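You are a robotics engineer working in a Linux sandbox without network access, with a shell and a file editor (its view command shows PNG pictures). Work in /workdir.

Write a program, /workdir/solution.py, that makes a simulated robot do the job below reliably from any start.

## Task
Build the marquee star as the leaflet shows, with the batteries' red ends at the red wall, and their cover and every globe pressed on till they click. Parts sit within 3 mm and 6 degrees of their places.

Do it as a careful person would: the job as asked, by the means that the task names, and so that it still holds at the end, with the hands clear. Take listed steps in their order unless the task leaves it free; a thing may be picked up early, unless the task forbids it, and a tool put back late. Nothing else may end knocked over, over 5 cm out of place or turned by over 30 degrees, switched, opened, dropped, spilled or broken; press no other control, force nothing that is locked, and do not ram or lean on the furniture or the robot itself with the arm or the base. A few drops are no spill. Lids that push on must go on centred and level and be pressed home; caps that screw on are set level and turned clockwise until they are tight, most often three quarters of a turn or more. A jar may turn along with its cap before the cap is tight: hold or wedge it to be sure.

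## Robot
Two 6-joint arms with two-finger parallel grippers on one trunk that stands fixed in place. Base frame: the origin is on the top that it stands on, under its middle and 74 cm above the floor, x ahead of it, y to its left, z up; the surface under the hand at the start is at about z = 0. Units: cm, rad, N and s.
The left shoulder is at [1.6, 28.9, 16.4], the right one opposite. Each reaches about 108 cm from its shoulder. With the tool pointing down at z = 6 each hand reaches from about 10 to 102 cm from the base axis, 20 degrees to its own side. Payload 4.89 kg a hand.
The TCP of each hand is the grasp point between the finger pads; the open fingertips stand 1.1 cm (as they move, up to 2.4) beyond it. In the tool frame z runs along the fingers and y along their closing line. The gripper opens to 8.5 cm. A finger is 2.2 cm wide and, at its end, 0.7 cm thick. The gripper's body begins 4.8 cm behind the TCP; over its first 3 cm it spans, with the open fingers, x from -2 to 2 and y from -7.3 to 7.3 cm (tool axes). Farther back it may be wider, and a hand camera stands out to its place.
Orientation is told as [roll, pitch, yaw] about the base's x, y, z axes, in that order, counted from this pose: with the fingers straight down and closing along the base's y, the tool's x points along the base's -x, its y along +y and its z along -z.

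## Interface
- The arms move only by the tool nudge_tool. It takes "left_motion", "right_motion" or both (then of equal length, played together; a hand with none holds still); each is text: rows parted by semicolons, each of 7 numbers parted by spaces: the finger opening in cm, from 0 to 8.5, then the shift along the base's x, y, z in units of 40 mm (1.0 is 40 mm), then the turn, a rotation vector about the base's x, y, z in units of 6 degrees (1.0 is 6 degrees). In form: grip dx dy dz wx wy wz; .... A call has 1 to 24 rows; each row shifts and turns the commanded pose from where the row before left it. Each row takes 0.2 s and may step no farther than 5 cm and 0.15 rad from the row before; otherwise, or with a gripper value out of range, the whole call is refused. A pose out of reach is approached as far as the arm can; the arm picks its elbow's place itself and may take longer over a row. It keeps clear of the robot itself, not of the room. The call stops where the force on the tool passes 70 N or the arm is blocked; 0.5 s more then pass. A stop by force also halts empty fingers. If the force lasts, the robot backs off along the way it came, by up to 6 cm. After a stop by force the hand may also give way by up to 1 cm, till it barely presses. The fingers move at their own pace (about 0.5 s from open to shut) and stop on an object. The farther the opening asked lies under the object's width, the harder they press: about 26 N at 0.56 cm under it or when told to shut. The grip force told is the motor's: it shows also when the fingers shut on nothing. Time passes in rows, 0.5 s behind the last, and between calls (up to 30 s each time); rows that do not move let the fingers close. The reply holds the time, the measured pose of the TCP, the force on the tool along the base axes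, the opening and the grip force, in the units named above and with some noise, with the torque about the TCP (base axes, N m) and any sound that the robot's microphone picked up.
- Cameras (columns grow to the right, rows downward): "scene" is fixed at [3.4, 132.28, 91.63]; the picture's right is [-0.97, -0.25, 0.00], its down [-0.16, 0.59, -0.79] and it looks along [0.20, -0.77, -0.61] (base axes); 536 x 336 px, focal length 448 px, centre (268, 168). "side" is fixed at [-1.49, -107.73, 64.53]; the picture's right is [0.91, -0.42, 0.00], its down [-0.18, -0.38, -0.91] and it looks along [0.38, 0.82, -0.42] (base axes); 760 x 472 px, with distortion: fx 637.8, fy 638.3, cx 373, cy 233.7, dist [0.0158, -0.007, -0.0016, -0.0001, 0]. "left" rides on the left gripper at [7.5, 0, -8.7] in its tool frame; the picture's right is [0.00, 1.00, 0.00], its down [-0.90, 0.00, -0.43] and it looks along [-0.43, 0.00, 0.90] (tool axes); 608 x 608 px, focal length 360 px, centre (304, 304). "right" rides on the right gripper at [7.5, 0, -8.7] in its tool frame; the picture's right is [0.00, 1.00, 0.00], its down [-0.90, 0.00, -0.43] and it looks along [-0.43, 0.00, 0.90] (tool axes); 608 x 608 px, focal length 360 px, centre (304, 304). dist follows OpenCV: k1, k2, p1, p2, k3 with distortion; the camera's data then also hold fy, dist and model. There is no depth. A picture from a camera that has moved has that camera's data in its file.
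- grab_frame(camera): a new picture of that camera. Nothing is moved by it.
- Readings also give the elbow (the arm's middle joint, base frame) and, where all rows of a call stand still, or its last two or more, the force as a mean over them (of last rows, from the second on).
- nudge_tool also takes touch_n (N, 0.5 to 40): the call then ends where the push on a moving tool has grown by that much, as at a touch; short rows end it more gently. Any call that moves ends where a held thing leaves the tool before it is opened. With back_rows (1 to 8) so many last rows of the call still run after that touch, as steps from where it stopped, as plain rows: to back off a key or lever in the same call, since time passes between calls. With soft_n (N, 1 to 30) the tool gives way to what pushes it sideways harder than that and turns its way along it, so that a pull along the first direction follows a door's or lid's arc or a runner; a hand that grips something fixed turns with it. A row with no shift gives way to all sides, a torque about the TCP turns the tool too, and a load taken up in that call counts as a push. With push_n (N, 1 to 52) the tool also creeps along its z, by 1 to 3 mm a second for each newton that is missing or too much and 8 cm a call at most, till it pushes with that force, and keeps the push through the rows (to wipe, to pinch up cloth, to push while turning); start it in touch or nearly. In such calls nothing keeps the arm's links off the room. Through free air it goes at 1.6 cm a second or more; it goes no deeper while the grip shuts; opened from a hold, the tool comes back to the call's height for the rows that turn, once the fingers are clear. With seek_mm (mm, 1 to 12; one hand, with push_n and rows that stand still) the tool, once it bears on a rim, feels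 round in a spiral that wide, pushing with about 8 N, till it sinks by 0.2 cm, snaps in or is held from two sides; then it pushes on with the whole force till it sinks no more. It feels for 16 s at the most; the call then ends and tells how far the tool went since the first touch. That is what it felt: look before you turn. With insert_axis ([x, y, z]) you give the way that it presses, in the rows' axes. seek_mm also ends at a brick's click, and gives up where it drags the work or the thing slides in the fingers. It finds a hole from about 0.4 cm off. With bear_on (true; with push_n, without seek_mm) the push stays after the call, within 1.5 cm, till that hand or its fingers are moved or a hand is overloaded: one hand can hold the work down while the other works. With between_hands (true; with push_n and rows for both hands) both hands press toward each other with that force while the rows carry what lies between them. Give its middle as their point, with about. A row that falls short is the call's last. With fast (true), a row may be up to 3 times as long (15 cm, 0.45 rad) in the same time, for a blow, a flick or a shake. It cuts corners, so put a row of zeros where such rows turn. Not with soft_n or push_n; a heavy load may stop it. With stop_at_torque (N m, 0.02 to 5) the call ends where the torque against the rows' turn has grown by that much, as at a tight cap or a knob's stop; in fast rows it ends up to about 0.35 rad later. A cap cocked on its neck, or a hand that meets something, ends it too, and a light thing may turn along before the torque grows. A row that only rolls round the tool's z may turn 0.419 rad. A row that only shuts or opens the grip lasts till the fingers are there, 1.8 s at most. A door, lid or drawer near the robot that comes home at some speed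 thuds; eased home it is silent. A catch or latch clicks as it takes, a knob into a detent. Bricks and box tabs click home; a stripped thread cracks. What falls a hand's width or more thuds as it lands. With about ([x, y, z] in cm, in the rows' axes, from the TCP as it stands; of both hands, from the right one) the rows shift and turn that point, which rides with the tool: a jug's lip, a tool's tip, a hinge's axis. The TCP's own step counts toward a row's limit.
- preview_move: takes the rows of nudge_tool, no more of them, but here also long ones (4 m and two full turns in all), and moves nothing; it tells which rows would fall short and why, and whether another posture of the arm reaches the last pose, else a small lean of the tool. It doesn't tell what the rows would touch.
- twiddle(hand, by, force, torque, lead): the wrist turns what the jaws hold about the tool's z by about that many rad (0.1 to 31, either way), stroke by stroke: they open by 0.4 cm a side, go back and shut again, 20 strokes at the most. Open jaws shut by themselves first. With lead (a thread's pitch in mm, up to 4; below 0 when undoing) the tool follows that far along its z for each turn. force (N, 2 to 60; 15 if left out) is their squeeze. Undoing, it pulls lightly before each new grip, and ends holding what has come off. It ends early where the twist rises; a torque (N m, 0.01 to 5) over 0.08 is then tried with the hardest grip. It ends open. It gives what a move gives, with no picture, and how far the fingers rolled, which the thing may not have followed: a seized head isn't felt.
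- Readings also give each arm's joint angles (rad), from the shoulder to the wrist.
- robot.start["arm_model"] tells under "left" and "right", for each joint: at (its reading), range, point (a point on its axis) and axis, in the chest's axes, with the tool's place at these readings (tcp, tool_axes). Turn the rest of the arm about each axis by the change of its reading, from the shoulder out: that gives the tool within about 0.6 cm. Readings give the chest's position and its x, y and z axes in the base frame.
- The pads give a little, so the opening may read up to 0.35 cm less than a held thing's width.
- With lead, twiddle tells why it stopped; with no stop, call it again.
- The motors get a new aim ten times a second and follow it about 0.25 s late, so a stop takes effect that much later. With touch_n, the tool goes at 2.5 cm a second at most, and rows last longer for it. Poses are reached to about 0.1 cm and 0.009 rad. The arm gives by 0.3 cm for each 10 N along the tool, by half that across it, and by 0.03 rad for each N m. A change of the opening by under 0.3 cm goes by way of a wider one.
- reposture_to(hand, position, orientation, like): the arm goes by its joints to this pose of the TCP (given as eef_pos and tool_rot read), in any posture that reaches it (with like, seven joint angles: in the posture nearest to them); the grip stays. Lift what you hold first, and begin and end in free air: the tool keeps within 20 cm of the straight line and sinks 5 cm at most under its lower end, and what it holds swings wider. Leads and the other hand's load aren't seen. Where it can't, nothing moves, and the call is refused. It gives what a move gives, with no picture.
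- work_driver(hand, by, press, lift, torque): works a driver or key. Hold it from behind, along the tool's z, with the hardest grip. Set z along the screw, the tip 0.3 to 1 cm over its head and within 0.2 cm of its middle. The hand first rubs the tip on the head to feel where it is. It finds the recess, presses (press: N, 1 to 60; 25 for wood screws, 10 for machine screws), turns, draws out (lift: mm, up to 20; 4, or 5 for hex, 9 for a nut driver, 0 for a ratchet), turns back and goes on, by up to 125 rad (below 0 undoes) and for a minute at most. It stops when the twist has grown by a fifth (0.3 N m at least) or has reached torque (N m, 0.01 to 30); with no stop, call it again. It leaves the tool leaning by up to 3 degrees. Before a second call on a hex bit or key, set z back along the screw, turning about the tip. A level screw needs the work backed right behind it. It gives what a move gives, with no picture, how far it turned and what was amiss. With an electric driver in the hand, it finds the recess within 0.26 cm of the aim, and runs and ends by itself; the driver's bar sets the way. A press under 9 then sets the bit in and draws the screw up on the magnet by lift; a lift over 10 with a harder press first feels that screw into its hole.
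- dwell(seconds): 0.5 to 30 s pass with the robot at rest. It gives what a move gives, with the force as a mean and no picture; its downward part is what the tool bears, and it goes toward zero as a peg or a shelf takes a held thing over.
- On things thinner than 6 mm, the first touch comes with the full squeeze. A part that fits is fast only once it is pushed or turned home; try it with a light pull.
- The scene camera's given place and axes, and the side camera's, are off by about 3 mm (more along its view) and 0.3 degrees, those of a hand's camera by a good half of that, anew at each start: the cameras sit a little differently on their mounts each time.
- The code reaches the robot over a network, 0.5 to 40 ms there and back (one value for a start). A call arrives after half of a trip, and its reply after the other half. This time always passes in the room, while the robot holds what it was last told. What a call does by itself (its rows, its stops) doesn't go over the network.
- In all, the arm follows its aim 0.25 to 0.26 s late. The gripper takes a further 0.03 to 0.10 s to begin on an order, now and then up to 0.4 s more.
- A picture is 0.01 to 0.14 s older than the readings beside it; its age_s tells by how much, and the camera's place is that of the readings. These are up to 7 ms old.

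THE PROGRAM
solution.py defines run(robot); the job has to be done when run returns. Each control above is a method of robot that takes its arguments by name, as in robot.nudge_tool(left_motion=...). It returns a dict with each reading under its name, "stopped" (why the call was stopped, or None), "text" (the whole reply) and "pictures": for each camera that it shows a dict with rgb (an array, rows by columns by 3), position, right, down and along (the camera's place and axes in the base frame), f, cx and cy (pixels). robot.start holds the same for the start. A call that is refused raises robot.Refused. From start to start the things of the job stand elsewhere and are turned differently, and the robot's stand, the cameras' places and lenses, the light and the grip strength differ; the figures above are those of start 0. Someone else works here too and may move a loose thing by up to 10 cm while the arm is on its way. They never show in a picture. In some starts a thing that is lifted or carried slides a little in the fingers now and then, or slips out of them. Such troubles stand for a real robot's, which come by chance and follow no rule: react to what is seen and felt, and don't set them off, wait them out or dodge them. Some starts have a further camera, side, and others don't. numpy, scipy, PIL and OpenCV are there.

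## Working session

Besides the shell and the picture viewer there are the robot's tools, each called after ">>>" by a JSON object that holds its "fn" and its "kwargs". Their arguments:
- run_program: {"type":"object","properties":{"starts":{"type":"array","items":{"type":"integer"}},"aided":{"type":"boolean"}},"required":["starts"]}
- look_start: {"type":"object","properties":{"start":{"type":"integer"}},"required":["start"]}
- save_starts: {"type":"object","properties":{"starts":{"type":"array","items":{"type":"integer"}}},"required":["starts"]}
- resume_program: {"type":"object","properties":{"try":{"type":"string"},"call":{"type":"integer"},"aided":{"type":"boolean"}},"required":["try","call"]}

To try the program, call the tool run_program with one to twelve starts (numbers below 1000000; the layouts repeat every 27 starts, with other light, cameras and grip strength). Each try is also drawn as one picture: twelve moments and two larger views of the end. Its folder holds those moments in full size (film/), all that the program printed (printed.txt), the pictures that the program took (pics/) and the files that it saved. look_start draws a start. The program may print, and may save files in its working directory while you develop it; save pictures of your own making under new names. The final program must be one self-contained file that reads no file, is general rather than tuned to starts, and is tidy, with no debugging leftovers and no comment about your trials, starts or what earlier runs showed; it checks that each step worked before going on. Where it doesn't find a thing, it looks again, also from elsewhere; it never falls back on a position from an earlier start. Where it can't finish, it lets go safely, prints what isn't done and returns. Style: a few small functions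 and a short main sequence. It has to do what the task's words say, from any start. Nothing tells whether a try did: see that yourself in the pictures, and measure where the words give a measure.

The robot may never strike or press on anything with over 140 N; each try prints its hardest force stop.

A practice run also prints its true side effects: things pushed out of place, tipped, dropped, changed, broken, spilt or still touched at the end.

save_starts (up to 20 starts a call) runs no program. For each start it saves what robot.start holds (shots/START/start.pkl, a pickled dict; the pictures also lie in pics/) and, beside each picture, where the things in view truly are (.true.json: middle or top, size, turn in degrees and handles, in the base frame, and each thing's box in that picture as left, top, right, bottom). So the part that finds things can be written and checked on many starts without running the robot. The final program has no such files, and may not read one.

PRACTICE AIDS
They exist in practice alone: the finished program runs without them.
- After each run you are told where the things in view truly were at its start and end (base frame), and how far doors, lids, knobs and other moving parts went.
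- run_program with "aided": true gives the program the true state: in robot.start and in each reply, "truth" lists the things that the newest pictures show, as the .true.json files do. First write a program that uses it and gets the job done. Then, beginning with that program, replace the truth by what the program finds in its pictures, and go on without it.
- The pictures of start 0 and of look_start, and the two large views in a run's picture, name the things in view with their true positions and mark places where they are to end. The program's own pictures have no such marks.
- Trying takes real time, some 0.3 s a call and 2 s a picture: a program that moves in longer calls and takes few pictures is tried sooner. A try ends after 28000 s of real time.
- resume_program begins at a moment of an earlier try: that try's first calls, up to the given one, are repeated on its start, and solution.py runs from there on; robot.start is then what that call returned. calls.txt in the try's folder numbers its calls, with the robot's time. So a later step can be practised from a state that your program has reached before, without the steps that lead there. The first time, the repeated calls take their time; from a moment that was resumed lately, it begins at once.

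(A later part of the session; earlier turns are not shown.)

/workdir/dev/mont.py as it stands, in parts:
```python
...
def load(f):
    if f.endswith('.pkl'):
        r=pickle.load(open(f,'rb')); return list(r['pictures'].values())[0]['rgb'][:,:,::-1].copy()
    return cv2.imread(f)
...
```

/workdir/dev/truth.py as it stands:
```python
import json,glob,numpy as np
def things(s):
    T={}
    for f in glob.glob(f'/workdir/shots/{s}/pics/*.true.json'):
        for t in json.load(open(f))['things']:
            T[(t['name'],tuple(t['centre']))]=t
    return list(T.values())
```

```bash
cd /workdir && grep -v "nudge\|lower" runs/024_start62/trace.txt | cut -c1-330 | head -90; ls runs/024_start62/pics | head -120 | tr '\n' ' '
```

```text
   0    0 STEP 0 battery real 0
  42   66   rim 3 [30.87 21.39  4.72 68.04  0.  ] moved [ 0.12 -0.11 -0.96] q0.34
  42   66   rim 9 [30.88 21.43  4.72 68.11  0.  ] moved [0.01 0.04 0.07] q0.98 [ 0.08  0.09 -0.24 -0.02 -0.1  -0.06]
  42   66   leaflet [51.   22.77  0.   -2.    0.  ] star [ 30.88  21.43   0.   356.11   0.  ] real 165
  42   66   loose batte [  8.2  13.5   0.7 109.2   0. ] 0.95; batte [   6.5  -12.8    0.7 -119.5    0. ] 0.93; cover [ 12.2 -21.    0.6  -3.3   0. ] 1.00; face [30.  59.7  0.4 30.9  0. ] 1.00; pink  [28.  -2.1  2.1  0.   0. ] 1.00; pink  [ 27.9 -16.4   2.3   0.    0. ] 1.00; pink  [40.2 -3.1  2.   0.   0. ] 1.00; pink  [ 47.  -1
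  43   66   choose grip a battery cost 0.68 [  8.16  13.5    2.58 109.2    0.  ] clear 3.01 [  8.16  13.5    0.73 109.2    0.  ] q0.95 ready
  46   93   choose grip a battery cost 0.41 [  8.01  13.97   2.58 109.44   0.  ] clear 3.21 [  8.01  13.97   0.73 109.44   0.  ] q0.89 ready
  50  103    shut 0.01 [ 8.03 14.02  2.54]
  51  104 TROUBLE the fingers missed the battery
  96  184   rim 3 [30.87 21.44  4.72 68.11  0.  ] moved [ 0.37 -0.06 -0.89] q0.98
  96  184   leaflet [51.25 23.27  0.   -2.    0.  ] star [ 30.87  21.44   0.   356.11   0.  ] real 367
  96  184   loose batte [   6.5  -12.8    0.7 -119.2    0. ] 0.96; cover [ 12.  -21.1   0.1  -3.3   0. ] 1.00; face [30.  59.8  0.5 30.9  0. ] 1.00; pink  [ 27.8 -16.4   2.2   0.    0. ] 1.00; pink  [33.2 -6.8  2.3  0.   0. ] 1.00; pink  [40.2 -3.2  2.2  0.   0. ] 1.00; pink  [27.9 -2.   2.2  0.   0. ] 1.00; pink  [ 47.  -15.9  
  97  184   choose grip a battery cost 0.94 [  6.52 -12.75   2.58  60.79   0.  ] clear 3.37 [   6.52  -12.75    0.73 -119.21    0.  ] q0.96 ready
 100  208   choose grip a battery cost 0.22 [  6.57 -12.72   2.58  60.41   0.  ] clear 3.31 [   6.57  -12.72    0.73 -119.59    0.  ] q0.93 ready
 104  218    shut 1.45 [  6.58 -12.72   2.51]
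 108  225   held [0.01 0.01 1.73] change [ 0.01  0.01 -0.12] turn 0.44 q0.97/1 pitch -1.6
 108  225   rim 1 [ 30.86  21.45   4.72 356.14   0.  ] moved [-0.01  0.01  0.02] q0.77
 109  225   seat [29.53 21.54  3.43 85.7   0.  ]
 131  252   pressed True off [ 0.03 -0.    0.02] yaw -0.10
 134  256 STEP 1 battery real 477
 134  256 TROUBLE there is no way to grip a battery
 178  332   rim 3 [30.85 21.39  4.72 68.13  0.  ] moved [ 0.1  -0.36 -0.87] q0.97
 178  332   leaflet [51.   22.77  0.   -2.    0.  ] star [ 30.85  21.39   0.   356.13   0.  ] real 640
 178  332   loose batte [  2.4  19.5   0.7 108.5   0. ] 0.93; cover [ 12.1 -21.    0.4  -3.2   0. ] 1.00; face [29.9 59.5  0.5 31.   0. ] 1.00; pink  [27.9 -2.3  2.3  0.   0. ] 1.00; pink  [ 47.1 -16.    1.9   0.    0. ] 1.00; pink  [ 27.8 -16.5   2.5   0.    0. ] 1.00; pink  [40.2 -3.1  2.   0.   0. ] 1.00; pink  [33.3 -6.9  2.
 179  332   choose grip a battery cost 0.81 [  2.41  19.51   2.58 108.5    0.  ] clear 1.99 [  2.41  19.51   0.73 108.5    0.  ] q0.93 ready
 182  356   choose grip a battery cost 0.48 [  2.38  19.55   2.58 108.59   0.  ] clear 9.00 [  2.38  19.55   0.73 108.59   0.  ] q0.86 ready
 186  365    shut 1.42 [ 2.39 19.56  2.49]
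 191  376   held [ 0.03 -0.04  1.74] change [ 0.03 -0.04 -0.11] turn -0.21 q0.85/15 pitch 0.3
 191  376   rim 1 [ 30.84  21.37   4.72 356.13   0.  ] moved [-0.01 -0.01 -0.  ] q0.94
 192  376   seat [ 32.22  21.25   3.44 -93.66   0.  ]
 214  404   pressed True off [ 0.03  0.05 -0.04] yaw -0.13
 217  408 STEP 2 cover real 760
 222  408   choose grip a cover cost 3.74 [ 12.74 -20.99   3.15  -3.16  15.  ] clear 8.20 [ 12.12 -20.96   0.45  -3.16   0.  ] q1.00 RELAY lean 15
 229  413   choose grip a cover cost 2.87 [ 12.7  -21.05   3.    -3.28  15.  ] clear 8.13 [ 12.09 -21.02   0.3   -3.28   0.  ] q1.00 RELAY lean 15
 233  423    shut 1.22 [ 12.69 -21.09   2.97]
 235  425   choose put the cover down cost 0.01 [ 17.41 -13.54   3.    48.    15.  ] clear 3.59 [ 17.  -14.    0.3  48.    0. ] q1.00 RELAY lean 15
 241  438   choose grip a cover cost 0.05 [ 17.  -14.    2.8  48.    0. ] clear 4.68 [ 17.  -14.    0.3  48.    0. ] q1.00 ready
 244  440   choose grip a cover cost 0.01 [ 17.01 -14.02   2.77  48.43   0.  ] clear 4.69 [ 17.01 -14.02   0.27  48.43   0.  ] q1.00 ready
 248  450    shut 1.18 [ 17.02 -14.04   2.83]
 252  456   held [-0.11  0.02  2.58] change [-0.11  0.02  0.08] turn -0.02 q0.98/1 pitch 0.1
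 252  456   rim 1 [ 30.71  21.47   4.72 356.18   0.  ] moved [-0.14  0.09  0.05] q0.95
 253  456   seat [30.72 21.35  5.33 86.2   0.  ]
 272  480   pressed True off [ 0.01  0.02 -0.04] yaw 0.09
 275  484 STEP 3 face real 902
 287  512   rim 3 [30.4  21.28  4.72 68.27  0.  ] moved [-0.1   0.03 -0.73] q0.37
 287  512   rim 3 [30.44 21.3   4.72 68.29  0.  ] moved [0.04 0.01 0.01] q0.45 [ 0.1  -0.06  0.09  0.    0.15  0.08]
 287  512 TROUBLE the body is not clear to see
 328  577   rim 3 [30.68 21.38  4.72 68.26  0.  ] moved [ 0.18 -0.37 -0.74] q0.96
 328  577   leaflet [51.25 23.02  0.   -2.    0.  ] star [ 30.68  21.38   0.   356.26   0.  ] real 1097
 328  577   loose face [30.  59.7  0.5 30.9  0. ] 1.00; pink  [27.9 -2.2  2.4  0.   0. ] 1.00; pink  [ 27.8 -16.4   2.2   0.    0. ] 1.00; pink  [40.2 -3.1  2.1  0.   0. ] 1.00; pink  [ 47.  -15.9   2.    0.    0. ] 1.00; pink  [33.3 -6.8  2.4  0.   0. ] 1.00; white [27.9 -7.   2.5  0.   0. ] 1.00; white [ 32.2 -32.1   2.1   0. 
 341  621   rim 3 [30.39 21.29  4.72 68.27  0.  ] moved [-0.11  0.04 -0.73] q0.42
 341  621   rim 3 [30.43 21.3   4.72 68.3   0.  ] moved [0.04 0.   0.03] q0.44 [ 0.08 -0.08  0.07  0.07  0.11  0.06]
 341  621 TROUBLE the body is not clear to see
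 382  685   rim 3 [30.68 21.37  4.72 68.26  0.  ] moved [ 0.18 -0.13 -0.74] q0.97
 382  685   leaflet [51.25 23.27  0.   -2.    0.  ] star [ 30.68  21.37   0.   356.26   0.  ] real 1324
 382  685   loose face [30.  59.8  0.5 30.9  0. ] 1.00; pink  [27.8 -2.2  2.3  0.   0. ] 1.00; pink  [ 27.8 -16.4   2.3   0.    0. ] 1.00; pink  [40.2 -3.1  2.1  0.   0. ] 1.00; pink  [33.3 -6.8  2.4  0.   0. ] 1.00; pink  [ 47.  -15.9   2.    0.    0. ] 1.00; white [ 35.9  33.    0.6 116.4  73. ] 0.67; white [ 33.5 -16.6   2.2 
 395  734   rim 3 [30.39 21.29  4.72 68.26  0.  ] moved [-0.11  0.04 -0.74] q0.39
 395  734   rim 3 [30.45 21.3   4.72 68.31  0.  ] moved [0.07 0.01 0.05] q0.43 [ 0.12 -0.05  0.08 -0.03  0.13  0.08]
 395  734 TROUBLE the body is not clear to see
 437  802   rim 3 [30.69 21.39  4.72 68.29  0.  ] moved [ 0.19 -0.36 -0.71] q0.96
 437  802   leaflet [51.   22.77  0.   -2.    0.  ] star [ 30.69  21.39   0.   356.29   0.  ] real 1549
 437  802   loose face [29.9 59.5  0.5 30.9  0. ] 1.00; pink  [27.9 -2.3  2.2  0.   0. ] 1.00; pink  [ 47.1 -16.    1.8   0.    0. ] 1.00; pink  [ 27.8 -16.5   2.4   0.    0. ] 1.00; pink  [40.2 -3.1  1.9  0.   0. ] 1.00; pink  [33.3 -6.9  2.4  0.   0. ] 1.00; white [47.9 -8.5  1.9  0.   0. ] 1.00; white [ 32.2 -32.1   2.1   0. 
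 450  849   rim 3 [30.49 21.18  4.72 68.73  0.  ] moved [-0.01 -0.07 -0.27] q0.28
 450  849   rim 3 [30.72 21.33  4.72 68.33  0.  ] moved [ 0.22  0.16 -0.4 ] q0.97 [ 0.34 -0.2   0.01  0.01  0.11  0.11]
 451  849   choose grip a face cost 0.82 [29.89 59.51  3.01 30.94  0.  ] clear 9.00 [29.89 59.51  0.51 30.94  0.  ] q1.00 ready
 454  855   choose grip a face cost 0.06 [29.67 59.75  2.9  31.01  0.  ] clear 9.00 [29.67 59.75  0.4  31.01  0.  ] q1.00 ready
 458  869    shut 3.42 [29.7  59.7   2.86]
 462  876   held [-0.01  0.01  2.48] change [-0.01  0.01 -0.02] turn 0.31 q1.00/1 pitch -0.0
 462  876   rim 1 [ 30.71  21.37   4.72 356.34   0.  ] moved [-0.    0.04  0.01] q1.00
 463  876   seat [30.7  21.36  6.48 -3.96  0.  ]
 478  894   pressed True off [ 0.02 -0.08 -0.03] yaw 0.07
 481  898 STEP 4 white globe real 1733
 484  909   choose grip a white globe cost 0.51 [ 32.16 -32.06   3.5  -15.     0.  ] clear 8.20 [ 32.16 -32.06   2.05   0.     0.  ] q1.00 ready
 487  913   choose grip a white globe cost 0.01 [ 32.15 -32.06   3.52 -15.     0.  ] clear 8.21 [ 32.15 -32.06   2.07   0.     0.  ] q1.00 ready
 491  923    shut 2.49 [ 32.1  -31.99   3.51]
 495  930   held [-0.06  0.03  1.32] change [-0.06  0.03 -0.13] turn -0.00 q0.97/1 pitch 0.6
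 495  930   rim 1 [ 30.7   21.39   4.72 356.29   0.  ] moved [-0.02  0.02 -0.06] q0.92
 496  930   seat [35.07 24.09  7.32 56.29  0.  ]
 512  950   pressed True off [ 0.02 -0.01  0.01] yaw -0.08
 515  953 STEP 5 white globe real 1862
 516  953   choose grip a white globe cost 0.65 [27.81 -6.86  4.02 45.    0.  ] clear 0.77 [27.81 -6.86  2.57  0.    0.  ] q1.00 ready
 519  959   choose grip a white globe cost 0.01 [27.84 -6.81  4.1  45.    0.  ] clear 0.79 [27.84 -6.81  2.65  0.    0.  ] q1.00 ready
 523  969    shut 2.4 [27.85 -6.79  4.  ]
 527  975   held [0.06 0.02 1.33] change [ 0.06  0.02 -0.12] turn -0.00 q0.96/1 pitch 0.1
 527  975   rim 1 [ 30.68  21.4    4.72 356.3    0.  ] moved [-0.02  0.01  0.01] q0.93
 528  975   seat [29.45 26.46  7.33 56.3   0.  ]
 544  994   pressed True off [ 0.02  0.01 -0.02] yaw 0.19
 547  998 STEP 6 white globe real 2009
 548  998   choose grip a white globe cost 0.78 [ 27.85 -11.63   4.07  45.     0.  ] clear 0.80 [ 27.85 -11.63   2.62   0.     0.  ] q1.00 ready
 551 1004   choose grip a white globe cost 0.02 [ 27.88 -11.65   4.06  45.     0.  ] clear 0.79 [ 27.88 -11.65   2.61   0.     0.  ] q1.00 ready
000_left.json 000_left.png 000_right.json 000_right.png 000_scene.json 000_scene.png 000_side.json 000_side.png 005_left.json 005_left.png 008_left.json 008_left.png 012_left.json 012_left.png 015_left.json 015_left.png 021_right.json 021_right.png 025_right.json 025_right.png 028_right.json 028_right.png 032_right.json 032_right.png 035_right.json 035_right.png 039_right.json 039_right.png 043_right.json 043_right.png 047_right.json 047_right.png 050_right.json 050_right.png 055_right.json 055_right.png 071_left.json 071_left.png 075_left.json 075_left.png 078_left.json 078_left.png 082_left.json 082_left.png 088_right.json 088_right.png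 091_right.json 091_right.png 095_right.json 095_right.png 098_right.json 098_right.png 101_right.json 101_right.png 105_right.json 105_right.png 109_right.json 109_right.png 112_right.json 112_right.png 116_right.json 116_right.png 120_right.json 120_right.png 130_right.json 130_right.png 166_left.json 166_left.png 169_left.json 169_left.png 172_left.json 172_left.png 176_left.json 176_left.png 181_right.json 181_right.png 184_right.json 184_right.png 188_right.json 188_right.png 191_right.json 191_right.png 194_right.json 194_right.png 197_right.json 197_right.png 201_right.json 201_right.png 204_right.json 204_right.png 207_right.json 207_right.png 211_right.json 211_right.png 222_right.json 222_right.png 256_right.json 256_right.png 277_right.json 277_right.png 286_right.json 286_right.png 317_left.json 317_left.png 320_left.json 320_left.png 323_left.json 323_left.png 327_left.json 327_left.png 330_left.json 330_left.png 333_left.json 333_left.png 336_left.json 336_left.png 341_right.json 341_right.png 344_right.json 344_right.png 
```

```bash
cd /workdir && for r in runs/01[6-9]* runs/02*; do [ -f $r/trace.txt ] || continue; echo "== $r"; grep -E "STEP|held|left the" $r/trace.txt | awk '/STEP/{n=$5} /held \[/{ s=$0; sub(/.*change /,"",s); sub(/ pitch.*/,"",s); gsub(/ +/," ",s); printf "%s:%s; ", substr(n,1,1), s} /left the fingers/{printf "**LOST** "}' | sed 's/turn //g; s/q[01]\.[0-9]*\/[0-9]*//g' | cut -c1-700; echo; done
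```

```text
== runs/016_start1
b:[ 0.2 -0.01 -0.31] 0.12 q [0.88 0.88 0.88 0.93 0.88]; b:[-0.05 0.03 -0.18] -0.12 q [0.67 0.67 0.67 0.67 0. ]; c:[-0.15 -0.01 -0.05] -0.00 q [0.99 0.99 0.46 0.99 0.5 ]; f:[-0.02 0.01 0.58] -0.18 q [1. 1. 1. 1. 1.]; w:[ 0.07 0.03 -0. ] 0.00 q [1. 1. 1. 0.29 0.42]; w:[ 0.02 -0.03 -0.01] 0.00 q [0.98 1. 0.98 0.25 0.56]; w:[ 0.2 0.06 -0.01] -0.00 q [0.98 0.18 0.98 0.32 0.97]; w:[-0.01 -0.08 0. ] 0.00 q [0.98 0.98 0.97 0.38 0.37]; w:[ 0.05 0.07 -0.03] 0.00 q [1. 0.98 1. 0.43 0.64]; w:[-0.02 -0.01 0.04] 0.00 q [1. 0.98 1. 0.25 0.39]; w:[-0.02 0. -0.01] 0.00 q [1. 1. 1. 0.4 0.48]; w:[ 0.01 0.04 -0.01] 0.00 q [1. 0.98 1. 0.28 0.51]; w:[ 0. -0.01 0.04] 0.00 q [1. 1. 1. 0.4 0.57]; w:[-0.11 0.03 -0.13

== runs/016_start10
b:[ 0.17 0.07 -0.14] 0.15 q [0.67 0.67 0.67 0.67 0.67]; b:[ 0.06 0.04 -0.16] 0.04 q [0.67 0.67 0.67 0.67 0.67]; c:[-0.04 -0.02 0.06] -0.21 q [0.96 0.96 0.97 0.32 0.47]; f:[-0.12 -0.08 -0.14] -0.08 q [0.87 0.92 0.87 0.87 0.87]; w:[ 0.06 -0.05 -0.01] -0.00 q [0.98 0.97 0.98 0.39 0.43]; w:[ 0.01 0.03 -0.02] 0.00 q [1. 1. 1. 0.37 0.5 ]; w:[ 0.01 -0.04 0.02] 0.00 q [0.98 0.98 1. 0.48 0.39]; w:[ 0.08 -0.09 -0.14] 0.00 q [0.98 0.93 0.98 0.52 0.38]; w:[-0.03 -0. -0.01] 0.00 q [0.95 0.96 0.98 0.48 0.4 ]; w:[ 0.06 0. -0.02] 0.00 q [0.95 0.95 0.96 0.53 0.48]; w:[-0.03 -0.02 -0.02] 0.00 q [0.95 0.95 0.96 0.5 0.38]; w:[-0. 0.04 0.02] 0.00 q [0.95 0.95 0.95 0.55 0.41]; w:[-0.02 0.03 0.02] 0.00 q [0.87 0.8

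== runs/019_start27
b:[ 0.19 0.03 -0.24] -0.09 q [0.67 0.67 0.67 0.67 0.67]; 

== runs/019_start29
b:[-0.37 -0.07 -0.08] -0.12 q [0.44 0.44 0.44 0.67 0.44]; b:[ 0.15 0.02 -0.06] 0.37 q [0.44 0.67 0.44 0.67 0.44]; b:[ 0.56 -0.01 -0.18] -0.13 q [0.67 0.67 0.44 0.67 0.44]; b:[-0.21 0.01 0.1 ] -0.13 q [0.56 0.56 0.56 0.67 0.56]; b:[ 0.25 0.07 -0.19] -0.16 q [0.67 0.69 0.67 0.74 0.67]; c:[-0.13 0.05 -0.02] -0.09 q [0.95 0.95 0.5 0.95 0.53]; 

== runs/019_start32

== runs/019_start46
b:[ 0.05 -0.03 -0.09] -0.16 q [0.67 0.67 0.67 0.67 0.67]; b:[ 0.18 -0.01 -0.14] -0.08 q [0.74 0.74 0.74 0.74 0.74]; c:[ 0.05 -0.05 -0.08] 0.02 q [1. 1. 1. 0.38 0.47]; f:[-0.17 -0.02 -0.08] 0.18 q [1. 1. 1. 1. 1.]; w:[-0.13 -0.08 -0.05] 0.00 q [0.95 0.95 0.31 0.75 0.45]; w:[-0.02 -0.05 -0.05] -0.00 q [0.96 0.95 0.95 0.62 0.44]; w:[ 0.07 -0.07 -0.01] 0.00 q [1. 1. 1. 0.29 0.46]; w:[ 0.08 -0.09 -0.07] -0.00 q [1. 0.8 1. 0.46 0.43]; w:[ 0.12 -0.09 -0.01] 0.00 q [0.96 0.97 0.96 0.26 0.29]; p:[ 0.13 -0.02 -0.07] 0.00 q [0.91 0.95 0.93 0.48 0.29]; p:[ 0.09 0.03 -0.18] 0.00 q [0.93 0.93 0.95 0.29 0.32]; p:[ 0.05 -0.03 -0.27] 0.00 q [0.95 0.93 0.89 0.93 0.31]; p:[ 0.06 -0. -0.15] -0.00 q [0.91 0.91 0

== runs/019_start51

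== runs/019_start52
b:[-0.15 -0.06 -0.11] -0.27 q [0.67 0.67 0.67 0.67 0. ]; b:[ 0.29 -0.01 -0.2 ] -0.17 q [1. 0.93 1. 0.78 1. ]; c:[-0. -0.03 0.03] -0.08 q [1. 1. 1. 0.29 0.54]; f:[-0.11 -0.06 -0.09] 0.03 q [1. 1. 1. 1. 1.]; w:[ 0.01 -0.08 0.03] 0.00 q [0.95 0.95 0.95 0.45 0.48]; w:[ 0.07 -0.05 -0.05] 0.00 q [0.92 0.92 0.97 0.36 0.33]; w:[-0.07 0.06 -0.05] 0.00 q [0.92 0.9 0.92 0.41 0.37]; w:[-0.02 -0.08 -0.13] -0.00 q [0.92 0.9 0.92 0.34 0.34]; w:[ 0.08 -0.08 -0.08] 0.00 q [0.92 0.92 0.92 0.52 0.3 ]; p:[ 0.06 -0.1 -0.19] 0.00 q [0.95 0.9 0.95 0.49 0.46]; p:[ 0.07 -0.09 -0.1 ] 0.00 q [0.95 0.92 0.95 0.43 0.36]; p:[ 0.16 0.15 -0.17] 0.00 q [0.97 0.95 0.97 0.36 0.33]; p:[ 0.22 -0.06 -0.14] 0.00 q [0.9 0.87 0.89 

== runs/024_start54
b:[-0.03 -0.02 0.01] -0.24 ; b:[-0.2 -0.06 0.18] -0.03 ; c:[-0.1 0.11 0.02] 0.02 ; f:[0.15 0. 0.02] 0.01 ; w:[ 0.04 0.1 -0.25] 0.00 ; w:[ 0.1 -0.03 -0.12] 0.00 ; w:[0.01 0.01 0.19] 0.00 ; w:[0.05 0.06 0.08] 0.00 ; w:[-0. 0.03 0.13] 0.00 ; p:[0.02 0.06 0.08] 0.00 ; p:[-0.19 0.2 -0.11] 0.00 ; p:[-0.04 0.05 -0.02] 0.00 ; p:[-0.09 0.06 -0.04] 0.00 ; p:[-0.01 0.02 -0.13] 0.00 ; 

== runs/024_start56
b:[-0.12 0.07 0.01] -0.50 ; b:[-0.11 -0.07 -0.12] -0.34 ; c:[ 0.12 -0.05 -0.03] 0.08 ; f:[-0.05 -0.02 -0.03] 0.24 ; w:[ 0.13 -0.04 0.06] -0.00 ; w:[-0.01 -0.05 -0.13] 0.00 ; w:[ 0.06 -0.08 -0.04] 0.00 ; w:[ 0.12 -0.02 0.14] 0.00 ; w:[ 0.17 -0.07 -0. ] 0.00 ; p:[-0.07 -0.05 -0.12] -0.00 ; p:[ 0.12 0.04 -0.15] -0.00 ; p:[ 0.04 -0.07 -0.18] -0.00 ; p:[ 0.06 -0.05 -0.03] -0.00 ; p:[-0.15 -0.04 -0.05] 0.00 ; 

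== runs/024_start58
b:[-0.03 0.03 -0.03] -0.39 ; b:[-0.2 0.01 -0.01] 0.01 ; c:[ 0.06 -0.05 -0.01] -0.04 ; f:[-0.17 -0.04 -0.04] 0.58 ; w:[ 0.12 -0.07 -0.04] 0.00 ; w:[ 0.1 -0.02 -0.11] -0.00 ; w:[-0.06 -0.01 0.01] 0.00 ; w:[ 0.11 -0.06 -0.15] 0.00 ; w:[ 0.02 -0. -0.05] -0.00 ; p:[ 0.1 -0.08 -0.06] 0.00 ; p:[ 0.14 0. -0.05] 0.00 ; p:[-0.03 0.03 -0.23] 0.00 ; p:[ 0.17 -0.02 -0.26] 0.00 ; p:[ 0.05 -0.02 -0.19] -0.00 ; 

== runs/024_start59
b:[-0.11 -0.08 -0.08] -0.06 ; b:[-0.13 0.06 -0.07] -0.14 ; c:[-0.16 0.05 0.02] -0.06 ; f:[-0.11 -0.04 0.66] 0.09 ; **LOST** 

== runs/024_start62
b:[ 0.01 0.01 -0.12] 0.44 ; b:[ 0.03 -0.04 -0.11] -0.21 ; c:[-0.11 0.02 0.08] -0.02 ; f:[-0.01 0.01 -0.02] 0.31 ; w:[-0.06 0.03 -0.13] -0.00 ; w:[ 0.06 0.02 -0.12] -0.00 ; w:[-0.06 0.03 -0.03] 0.00 ; w:[-0.05 0.02 -0.08] 0.00 ; w:[-0.02 0.05 0.07] 0.00 ; p:[-0.02 0.01 -0.04] 0.00 ; p:[-0.02 0.01 -0.06] 0.00 ; p:[-0.09 0.01 -0.12] -0.00 ; p:[ 0.06 -0. -0.07] 0.00 ; p:[-0.08 0.01 -0.19] -0.00 ; 

== runs/024_start78
b:[-0.16 -0.05 -0.03] -0.55 ; b:[-0.03 -0.06 -0.06] -0.21 ; **LOST** c:[-0.04 0.08 0.13] 0.02 ; f:[ 0. 0.04 -0.05] 0.41 ; w:[ 0.04 -0.01 0.09] 0.00 ; w:[ 0.03 -0. -0.01] -0.00 ; w:[-0.08 -0. 0.13] -0.00 ; w:[ 0.08 -0.02 -0.11] 0.00 ; w:[ 0.04 0.03 -0.05] 0.00 ; p:[ 0.05 0.02 -0.06] 0.00 ; p:[-0.03 0.04 -0.08] 0.00 ; p:[-0.16 -0.02 -0.08] 0.00 ; p:[ 0.04 0.05 -0.1 ] 0.00 ; p:[ 0.09 0.02 -0.37] 0.00 ; 

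== runs/024_start79
b:[-0.11 0.02 -0.08] -0.28 ; b:[-0.12 0.01 -0.04] -0.07 ; c:[ 0.06 -0.01 -0.05] -0.01 ; f:[-0.03 0.03 -0. ] 0.27 ; w:[-0.02 0.02 -0.02] -0.00 ; w:[ 0.04 0.03 -0.13] 0.00 ; w:[ 0. 0.01 -0.08] 0.00 ; w:[-0.06 -0.01 -0.09] 0.00 ; w:[-0.05 0.05 -0.1 ] 0.00 ; p:[-0.16 0. 0.05] 0.00 ; p:[-0.11 -0.07 -0.03] 0.00 ; p:[ 0.01 0. -0.25] 0.00 ; p:[-0.03 -0.01 -0.17] 0.00 ; p:[-0.05 0.04 -0.03] 0.00 ; 
```

```bash
cd /workdir && grep -v "lower" runs/024_start78/trace.txt | cut -c1-220 | sed -n '/STEP 2/,/STEP 3/p'; cat runs/024_start59/printed.txt | head -30; sed -n 228,256p runs/024_start59/calls.txt | cut -c1-200
```

```text
 137  237 STEP 2 cover real 431
 138  237   choose grip a cover cost 0.93 [ 12.59 -10.45   2.81 132.14   0.  ] clear 4.50 [ 12.59 -10.45   0.31 132.14   0.  ] q1.00 ready
 142  247   choose grip a cover cost 0.15 [ 12.55 -10.44   2.83 132.27   0.  ] clear 4.53 [ 12.55 -10.44   0.33 132.27   0.  ] q1.00 ready
 144  255    nudge r {'touch_n': 6} [ 12.57 -10.52   4.02] F [-0.1  0.   0.2] op 2.43  
 145  256    nudge r {'touch_n': 5} [ 12.57 -10.53   2.77] F [ 0.8  0.2 -0.4] op 2.43  
 146  257    shut 1.19 [ 12.57 -10.53   2.77]
 149  262    nudge r {} [22.58  8.38 12.01] F [-0.2  0.4  0.3] op 0.0 stopped in row 12 (right hand): the held thing left the tool; the comm 
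 149  262 TROUBLE the cover left the fingers
 193  338   rim 3 [33.99 22.08  4.72  1.88  0.  ] moved [-0.01 -0.17  1.88] q0.91
 193  338   leaflet [59.   15.48  0.    2.    0.  ] star [33.99 22.08  0.    1.88  0.  ] real 631
 193  338   loose cover [ 22.3   8.1   0.2 122.2   0. ] 1.00; face [44.4 55.7  0.2 18.4  0. ] 1.00; pink  [ 32.9 -16.6   2.4   0.    0. ] 1.00; pink  [47.8  1.2  2.3  0.   0. ] 1.00; pink  [ 28.5 -29.5   2.2   0.    0. ]
 194  338   choose grip a cover cost 0.48 [ 22.34   8.06   2.7  122.21   0.  ] clear 0.88 [ 22.34   8.06   0.2  122.21   0.  ] q1.00 ready
 197  359   choose grip a cover cost 0.18 [ 22.29   8.     2.87 122.2    0.  ] clear 0.94 [ 22.29   8.     0.37 122.2    0.  ] q0.98 ready
 199  367    nudge r {'touch_n': 6} [22.28  8.06  4.11] F [ 0.6 -0.1  0.4] op 2.41  
 200  368    nudge r {'touch_n': 5} [22.27  8.    2.87] F [-0.8 -0.1  1.3] op 2.41  
 201  369    shut 1.2 [22.28  8.    2.88]
 205  374   held [-0.04  0.08  2.63] change [-0.04  0.08  0.13] turn 0.02 q0.98/1 pitch 0.2
 205  374   rim 1 [33.98 22.07  4.72  1.87  0.  ] moved [-0.01 -0.01 -0.01] q0.90
 206  374   seat [34.06 22.04  5.38 91.85  0.  ]
 207  378    nudge r {'touch_n': 6} [34.05 22.08  7.11] F [ 1.3  0.4 -0.7] op 1.2  
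 226  399   pressed True off [-0.02 -0.01 -0.04] yaw -0.23
 229  403 STEP 3 face real 730
Fitting a face: the face left the fingers.
Fitting a face: the body is not in sight.
Fitting a face: the right hand has no place to look from.
Fitting a face: the right hand has no place to look from.
Fitting a face: the body is not in sight.
Fitting a face: the right hand has no place to look from.
Not fitted: face, white globe, white globe, white globe, white globe, white globe, pink globe, pink globe, pink globe, pink globe, pink globe.
228 339.9 s preview_move
229 339.9 s preview_move
230 341.1 s nudge_tool
231 350.2 s nudge_tool
232 351.7 s nudge_tool
233 353.1 s nudge_tool
234 355.0 s nudge_tool
235 355.2 s preview_move
236 358.9 s nudge_tool
237 362.1 s nudge_tool
238 363.7 s nudge_tool
239 364.6 s nudge_tool
240 366.5 s nudge_tool
241 366.6 s preview_move
242 368.3 s nudge_tool
243 368.3 s grab_frame
244 369.4 s preview_move
245 370.5 s nudge_tool
246 379.6 s nudge_tool
247 380.9 s nudge_tool
248 382.4 s nudge_tool
249 384.3 s nudge_tool
250 384.3 s preview_move
251 388.9 s nudge_tool
252 388.9 s grab_frame
253 389.3 s preview_move
254 391.3 s nudge_tool
255 391.3 s preview_move
256 392.4 s nudge_tool
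```

```bash
cd /workdir && cut -c1-400 runs/016_start1/trace.txt | sed -n '/STEP 3/,/STEP 4/p'; for s in 54 56 58 62 78 79; do cut -c1-200 runs/024_start$s/trace.txt | sed -n '/STEP 3/,/STEP 4/p' | grep -E "shut|held|pressed|touch_n': 2"; echo; done; head -c 1500 runs/024_start59/calls.txt
```

```text
 146  274 STEP 3 face real 385
 157  298   rim 3 [36.4  12.93  4.72  0.15  0.  ] moved [ 0.4  -0.32  0.15] q0.43
 157  298   rim 3 [36.41 12.92  4.72  0.18  0.  ] moved [ 0.02 -0.02  0.03] q0.96 [ 0.02 -0.1   0.29  0.11 -0.15 -0.14]
 158  298   choose grip a face cost 0.81 [31.7  52.16  3.18 63.06  0.  ] clear 9.00 [31.7  52.16  0.68 63.06  0.  ] q1.00 ready
 161  304   choose grip a face cost 0.03 [31.56 52.28  2.87 62.96  0.  ] clear 9.00 [31.56 52.28  0.37 62.96  0.  ] q1.00 ready
 163  316    nudge l {'touch_n': 6} [31.45 52.16  4.13] F [ 0.6  0.  -0.7] op 4.63  
 164  317    nudge l {'touch_n': 5} [31.48 52.29  2.85] F [-0.1 -0.2 -0.3] op 4.63  
 169  325   held [-0.02  0.01  3.08] change [-0.02  0.01  0.58] turn -0.18 q [1. 1. 1. 1. 1.] pitch -0.1
 169  325   rim 1 [36.41 12.92  4.72  0.24  0.  ] moved [-0.   -0.    0.06] q0.98
 170  325   seat [36.39 12.91  7.08  0.42  0.  ]
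 171  328    nudge l {'touch_n': 6} [36.3  12.97  8.25] F [-0.3  0.1 -1. ] op 3.35  
 172  330    nudge l {'touch_n': 2.5} [36.32 12.95  8.01] F [ 0.7 -0.7 -0.7] op 3.35 stopped in row 4 (left hand): the force on the tool changed by as much 
 173  348    nudge l {'push_n': 8, 'seek_mm': 2} [36.24 13.02  6.75] F [-2.7  4.4  7.9] op 3.39  
 173  348   pressed True off [-0.15  0.11 -0.33] yaw -4.20
 175  351 STEP 4 white globe real 547
 207  334    shut 3.36 [37.24 56.19  2.92]
 211  340   held [0.15 0.   2.52] change [0.15 0.   0.02] turn 0.01 q1.00/1 pitch 0.2
 228  360   pressed True off [-0.   -0.09 -0.01] yaw -0.06

 219  356    shut 3.42 [32.98 43.06  2.87]
 223  362   held [-0.05 -0.02  2.47] change [-0.05 -0.02 -0.03] turn 0.24 q1.00/1 pitch 0.2
 239  381   pressed True off [-0.04 -0.05 -0.01] yaw -0.04

 227  368    shut 3.42 [34.34 39.44  2.84]
 231  374   held [-0.17 -0.04  2.46] change [-0.17 -0.04 -0.04] turn 0.58 q1.00/1 pitch 0.1
 246  392   pressed True off [ 0.06 -0.04 -0.03] yaw 0.06

 458  869    shut 3.42 [29.7  59.7   2.86]
 462  876   held [-0.01  0.01  2.48] change [-0.01  0.01 -0.02] turn 0.31 q1.00/1 pitch -0.0
 478  894   pressed True off [ 0.02 -0.08 -0.03] yaw 0.07

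 249  452    shut 3.38 [44.33 55.91  2.8 ]
 253  458   held [0.   0.04 2.45] change [ 0.    0.04 -0.05] turn 0.41 q1.00/1 pitch 0.0
 270  479   pressed True off [ 0.04 -0.02 -0.07] yaw -0.12

 197  303    shut 3.42 [27.26 50.47  3.17]
 202  314    nudge l {'touch_n': 2} [34.39 53.48  4.06] F [-0.2 -1.3  0.2] op 3.42 stopped in row 6 (left hand): the force on the tool changed by as much 
 212  332    shut 3.4 [34.13 53.09  2.87]
 216  338   held [-0.03  0.03  2.5 ] change [-0.03  0.03 -0.  ] turn 0.27 q0.99/1 pitch -0.2
 231  356   pressed True off [ 0.01  0.03 -0.03] yaw 0.08

1 3.0 s nudge_tool
2 3.0 s preview_move
3 6.2 s nudge_tool
4 6.2 s grab_frame
5 6.5 s preview_move
6 9.8 s nudge_tool
7 9.8 s grab_frame
8 10.1 s preview_move
9 14.0 s nudge_tool
10 14.1 s grab_frame
11 14.3 s preview_move
12 17.6 s nudge_tool
13 17.6 s grab_frame
14 23.4 s nudge_tool
15 25.1 s nudge_tool
16 25.1 s preview_move
17 28.0 s nudge_tool
18 28.1 s grab_frame
19 28.3 s preview_move
20 31.6 s nudge_tool
21 31.6 s grab_frame
22 31.9 s preview_move
23 35.6 s nudge_tool
24 35.6 s grab_frame
25 35.9 s preview_move
26 39.6 s nudge_tool
27 39.7 s grab_frame
28 39.9 s preview_move
29 43.7 s nudge_tool
30 43.7 s grab_frame
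31 44.0 s preview_move
32 47.3 s nudge_tool
33 47.3 s grab_frame
34 50.0 s preview_move
35 55.1 s nudge_tool
36 55.1 s grab_frame
37 55.3 s preview_move
38 60.0 s nudge_tool
39 60.0 s grab_frame
40 60.3 s preview_move
41 64.8 s nudge_tool
42 64.8 s grab_frame
43 85.6 s preview_move
44 91.3 s nudge_tool
45 93.0 s nudge_tool
46 93.0 s grab_frame
47 95.1 s preview_move
48 96.2 s nudge_tool
49 100.4 s nudge_tool
50 101.8 s nudge_tool
51 102.7 s nudge_tool
52 104.6 s nudge_tool
53 104.6 s preview_move
54 109.5 s nudge_tool
55 109.5 s grab_frame
56 109.9 s preview_move
57 113.4 s nudge_tool
58 114.5 s nudge_tool
59 115.6 s nudge_tool
60 116.7 s nudge_tool
61 117.8 s nudge_tool
62 119.0 s nudge_tool
63 120.1 s nudge_tool
64 121.2 s nudge_tool
65 122.3 s nudge_tool
66 123.4 s nudge_tool
67 124.5 s nudge_tool
68 125.7 s nudge_tool
69 126.8 s nudge_tool
70 127.9 s n
```

```bash
cd /workdir && cat dev/lib.py dev/t2.py dev/mont.py dev/sub.py; python - <<'E'
import json,glob
for f in sorted(glob.glob('runs/024_start62/pics/*_left.json')):
    j=json.load(open(f)); print(f[-13:], [round(v,1) for v in j['position']], end='; ')
E
```

```text
import sys,os; sys.path.insert(0,'/workdir/dev')
import glob
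for f in sorted(glob.glob('/workdir/src/[a-d]_*.py')): exec(compile(open(f).read(),f,'exec'))
from data import *
np.set_printoptions(suppress=True,precision=3,linewidth=170)
PAL=np.array([(130,60,100),(200,100,255),(200,200,200),(40,120,200),(0,0,255),(0,255,0),(200,200,0),(0,0,0)],np.uint8)
def views(d,sel=lambda l:True):
    cams={'left':Camera(),'right':Camera()}; L=[l for l in load(d) if sel(l)]
    for l in L: l['view']=View(pic(l),cams[l['side']],l['opening'])
    return L
DIRS=sorted(glob.glob('/workdir/runs/01[23]_start*'),key=lambda d:int(d.split('start')[1]))
exec(open('/workdir/dev/lib.py').read())
import time
from truth import things
from multiprocessing import Pool
def kind(t): return {'green battery':'battery','battery cover':'cover'}.get(t['name'],t['name'])
def tpose(t):
    c=np.array(t['centre']); k=kind(t)
    if 'globe' in k and not t['tilt']: c[2]=2.05 if c[2]<1.9 else 2.65
    if k=='battery': c[2]=.725
    if k=='cover': c[2]=.3
    return c
def one(d):
    out=[]; n=int(d.split('start')[1])
    L=views(d,lambda l:l['side']=='right'); m=np.load(d+'/mount.npy')
    for l in L: l['view'].camera.mount=m; l['view'].set_mount(m)
    T=[t for t in things(n%27) if kind(t) in('battery','cover','pink globe','white globe')]
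    lt=[t for t in things(n%27) if 'leaflet' in t['name']][0]; ly=deg(lt['yaw']+90); leaf=Leaflet(np.r_[np.array(lt['centre'][:2])-9.65*heading(ly),0,ly,0])
    seen={i:0 for i in range(len(T))}; t0=time.time(); E=[]; ES=[]
    for j,l in enumerate(L):
        v=l['view']; P=[*find_globes(v),*find_batteries(v),*find_covers(v)]
        hit=False
        for p in P:
            dd=[np.linalg.norm(v.on_level(p.pose[:3],tpose(t)[2])[:2]-tpose(t)[:2])+(kind(t)!=p.name)*9 for t in T]; i=int(np.argmin(dd)); t=T[i]
            if not -.7<p.pose[2]<7.5: continue
            if dd[i]>1.0: out.append('  FALSE %d %s %s %s q%.2f%s'%(j,l['tag'][:6],p.name,p.pose[:3].round(1),p.quality,' leaf' if leaf.own(p.pose)[0]>-1 and abs(leaf.own(p.pose)[1])<22 else '')); continue
            if l['tag']=='survey': seen[i]+=1; ES.append(p.pose[2]-tpose(t)[2])
            if 'globe' in p.name and bool(p.pose[4])!=bool(t['tilt']) and l['tag']=='survey': out.append('  tilt? %d %s %s'%(j,p.name,p.pose))
            if 'target' in l and gap(l['target']['centre'],t['centre'])<.5:
                hit=True; e=p.pose[:3]-tpose(t); ey=np.degrees(wrap(p.pose[3]-deg(t['yaw']),PI if p.name=='cover' else 2*PI))
                if 'globe' in p.name and bool(p.pose[4])!=bool(t['tilt']): out.append('  TILT %d %s %s'%(j,p.name,p.pose))
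                if t['tilt'] and 'globe' in p.name: out.append('  lying %d %s yaw %.0f truth %.0f z %.2f'%(j,e,np.degrees(p.pose[3]),t['yaw'],p.pose[2]))
                else: E.append((p.name,*(v.on_level(p.pose[:3],tpose(t)[2])-tpose(t))[:2],e[2],0 if 'globe' in p.name else ey,p.quality))
        if 'target' in l and not hit: out.append('  MISS %d %s %s'%(j,l['tag'],l['file']))
    out.insert(0,'%s seen %s zstd %.2f %.2f %.0fs'%(d[-7:],list(seen.values()),np.mean(ES),np.std(ES),time.time()-t0))
    for i in seen:
        if not seen[i]: out.append('  UNSEEN %s %s'%(T[i]['name'],T[i]['centre']))
    return out,E
if __name__=='__main__':
    D=[d for d in DIRS if len(sys.argv)<2 or d.split('start')[1] in sys.argv[1:]]
    with Pool(2) as p: R=p.map(one,D)
    for o,_ in R:
        o=[l for l in o if not l.endswith(' leaf')]; f=[l for l in o if 'FALSE' in l]; t=[l for l in o if 'tilt?' in l]
        print('\n'.join([l for l in o if l not in f and l not in t]+f[:4])); print('   nfalse',len(f),'ntilt',len(t))
    E=sum([e for _,e in R],[])
    for k in('battery','cover','pink globe','white globe'):
        a=np.array([e[1:] for e in E if e[0]==k])
        if len(a): print(k,len(a),'mean',a.mean(0),'std',a.std(0),'min',a.min(0),'max',a.max(0))
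import sys,cv2,numpy as np,pickle
def load(f):
    if f.endswith('.pkl'):
        r=pickle.load(open(f,'rb')); return list(r['pictures'].values())[0]['rgb'][:,:,::-1].copy()
    return cv2.imread(f)
if __name__=='__main__':
    cols=int(sys.argv[1]); sc=float(sys.argv[2]); fs=sys.argv[3:]
    ims=[cv2.resize(load(f),None,fx=sc,fy=sc,interpolation=cv2.INTER_CUBIC if sc>1 else cv2.INTER_AREA) for f in fs]
    for im,f in zip(ims,fs): cv2.putText(im,f.split('/')[-1],(3,14),0,0.5,(0,255,255),1)
    h=max(i.shape[0] for i in ims); w=max(i.shape[1] for i in ims)
    rows=-(-len(ims)//cols)
    M=np.zeros((rows*h,cols*w,3),np.uint8)
    for k,i in enumerate(ims): M[k//cols*h:k//cols*h+i.shape[0],k%cols*w:k%cols*w+i.shape[1]]=i
    cv2.imwrite('/workdir/v/a.png',M)
def sub(f, a, b):
    s = open(f).read(); assert s.count(a) == 1, (f, a, s.count(a)); open(f, 'w').write(s.replace(a, b))
def between(f, a, b, new):
    s = open(f).read(); i = s.index(a); j = s.index(b, i) if b else len(s); open(f, 'w').write(s[:i] + new + s[j:])
A, B, C, D, E_, F = ['/workdir/src/' + n + '.py' for n in ('a_head', 'b_arm', 'c_vision', 'd_find', 'e_bench', 'f_steps')]
G = '/workdir/dev/dbg.py'
000_left.json [45.4, 18.9, 41.5]; 005_left.json [40.5, 25.7, 40.8]; 008_left.json [31.0, 25.7, 42.5]; 012_left.json [43.5, 48.3, 40.8]; 015_left.json [39.2, 57.1, 42.9]; 071_left.json [44.8, 19.9, 40.8]; 075_left.json [35.1, 20.8, 42.5]; 078_left.json [49.2, 43.4, 40.8]; 082_left.json [44.2, 53.3, 42.9]; 166_left.json [37.2, 31.4, 40.8]; 169_left.json [27.4, 30.3, 42.4]; 172_left.json [38.5, 53.5, 40.8]; 176_left.json [34.4, 61.1, 42.9]; 317_left.json [33.9, 28.3, 28.9]; 320_left.json [23.4, 23.4, 22.9]; 323_left.json [31.3, 13.9, 25.8]; 327_left.json [40.5, 25.6, 40.8]; 330_left.json [31.1, 25.6, 42.5]; 333_left.json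 [43.4, 48.2, 40.9]; 336_left.json [39.1, 57.1, 42.9]; 375_left.json [34.0, 28.2, 28.9]; 378_left.json [23.5, 23.4, 23.0]; 381_left.json [31.3, 13.9, 25.8]; 384_left.json [44.9, 19.8, 40.8]; 387_left.json [35.2, 20.8, 42.5]; 390_left.json [49.0, 43.4, 40.8]; 393_left.json [44.2, 53.3, 42.9]; 432_left.json [33.9, 28.2, 28.8]; 435_left.json [23.5, 23.3, 22.9]; 438_left.json [31.4, 13.8, 25.8]; 442_left.json [37.2, 31.3, 40.9]; 445_left.json [27.6, 30.2, 42.5]; 448_left.json [38.5, 53.6, 40.8]; 451_left.json [34.4, 61.0, 42.9]; 489_left.json [34.0, 28.3, 28.9]; 493_left.json [23.5, 23.4, 22.9]; 496_left.json [31.4, 13.9, 25.8]; 499_left.json [23.4, 55.7, 33.3]; 508_left.json [23.3, 21.8, 20.7]; 
```

```bash
cd /workdir && P=runs/024_start62/pics; python dev/mont.py 3 0.8 $P/317_left.png $P/320_left.png $P/323_left.png $P/047_right.png $P/207_right.png $P/286_right.png
```

```text
(no output)
```

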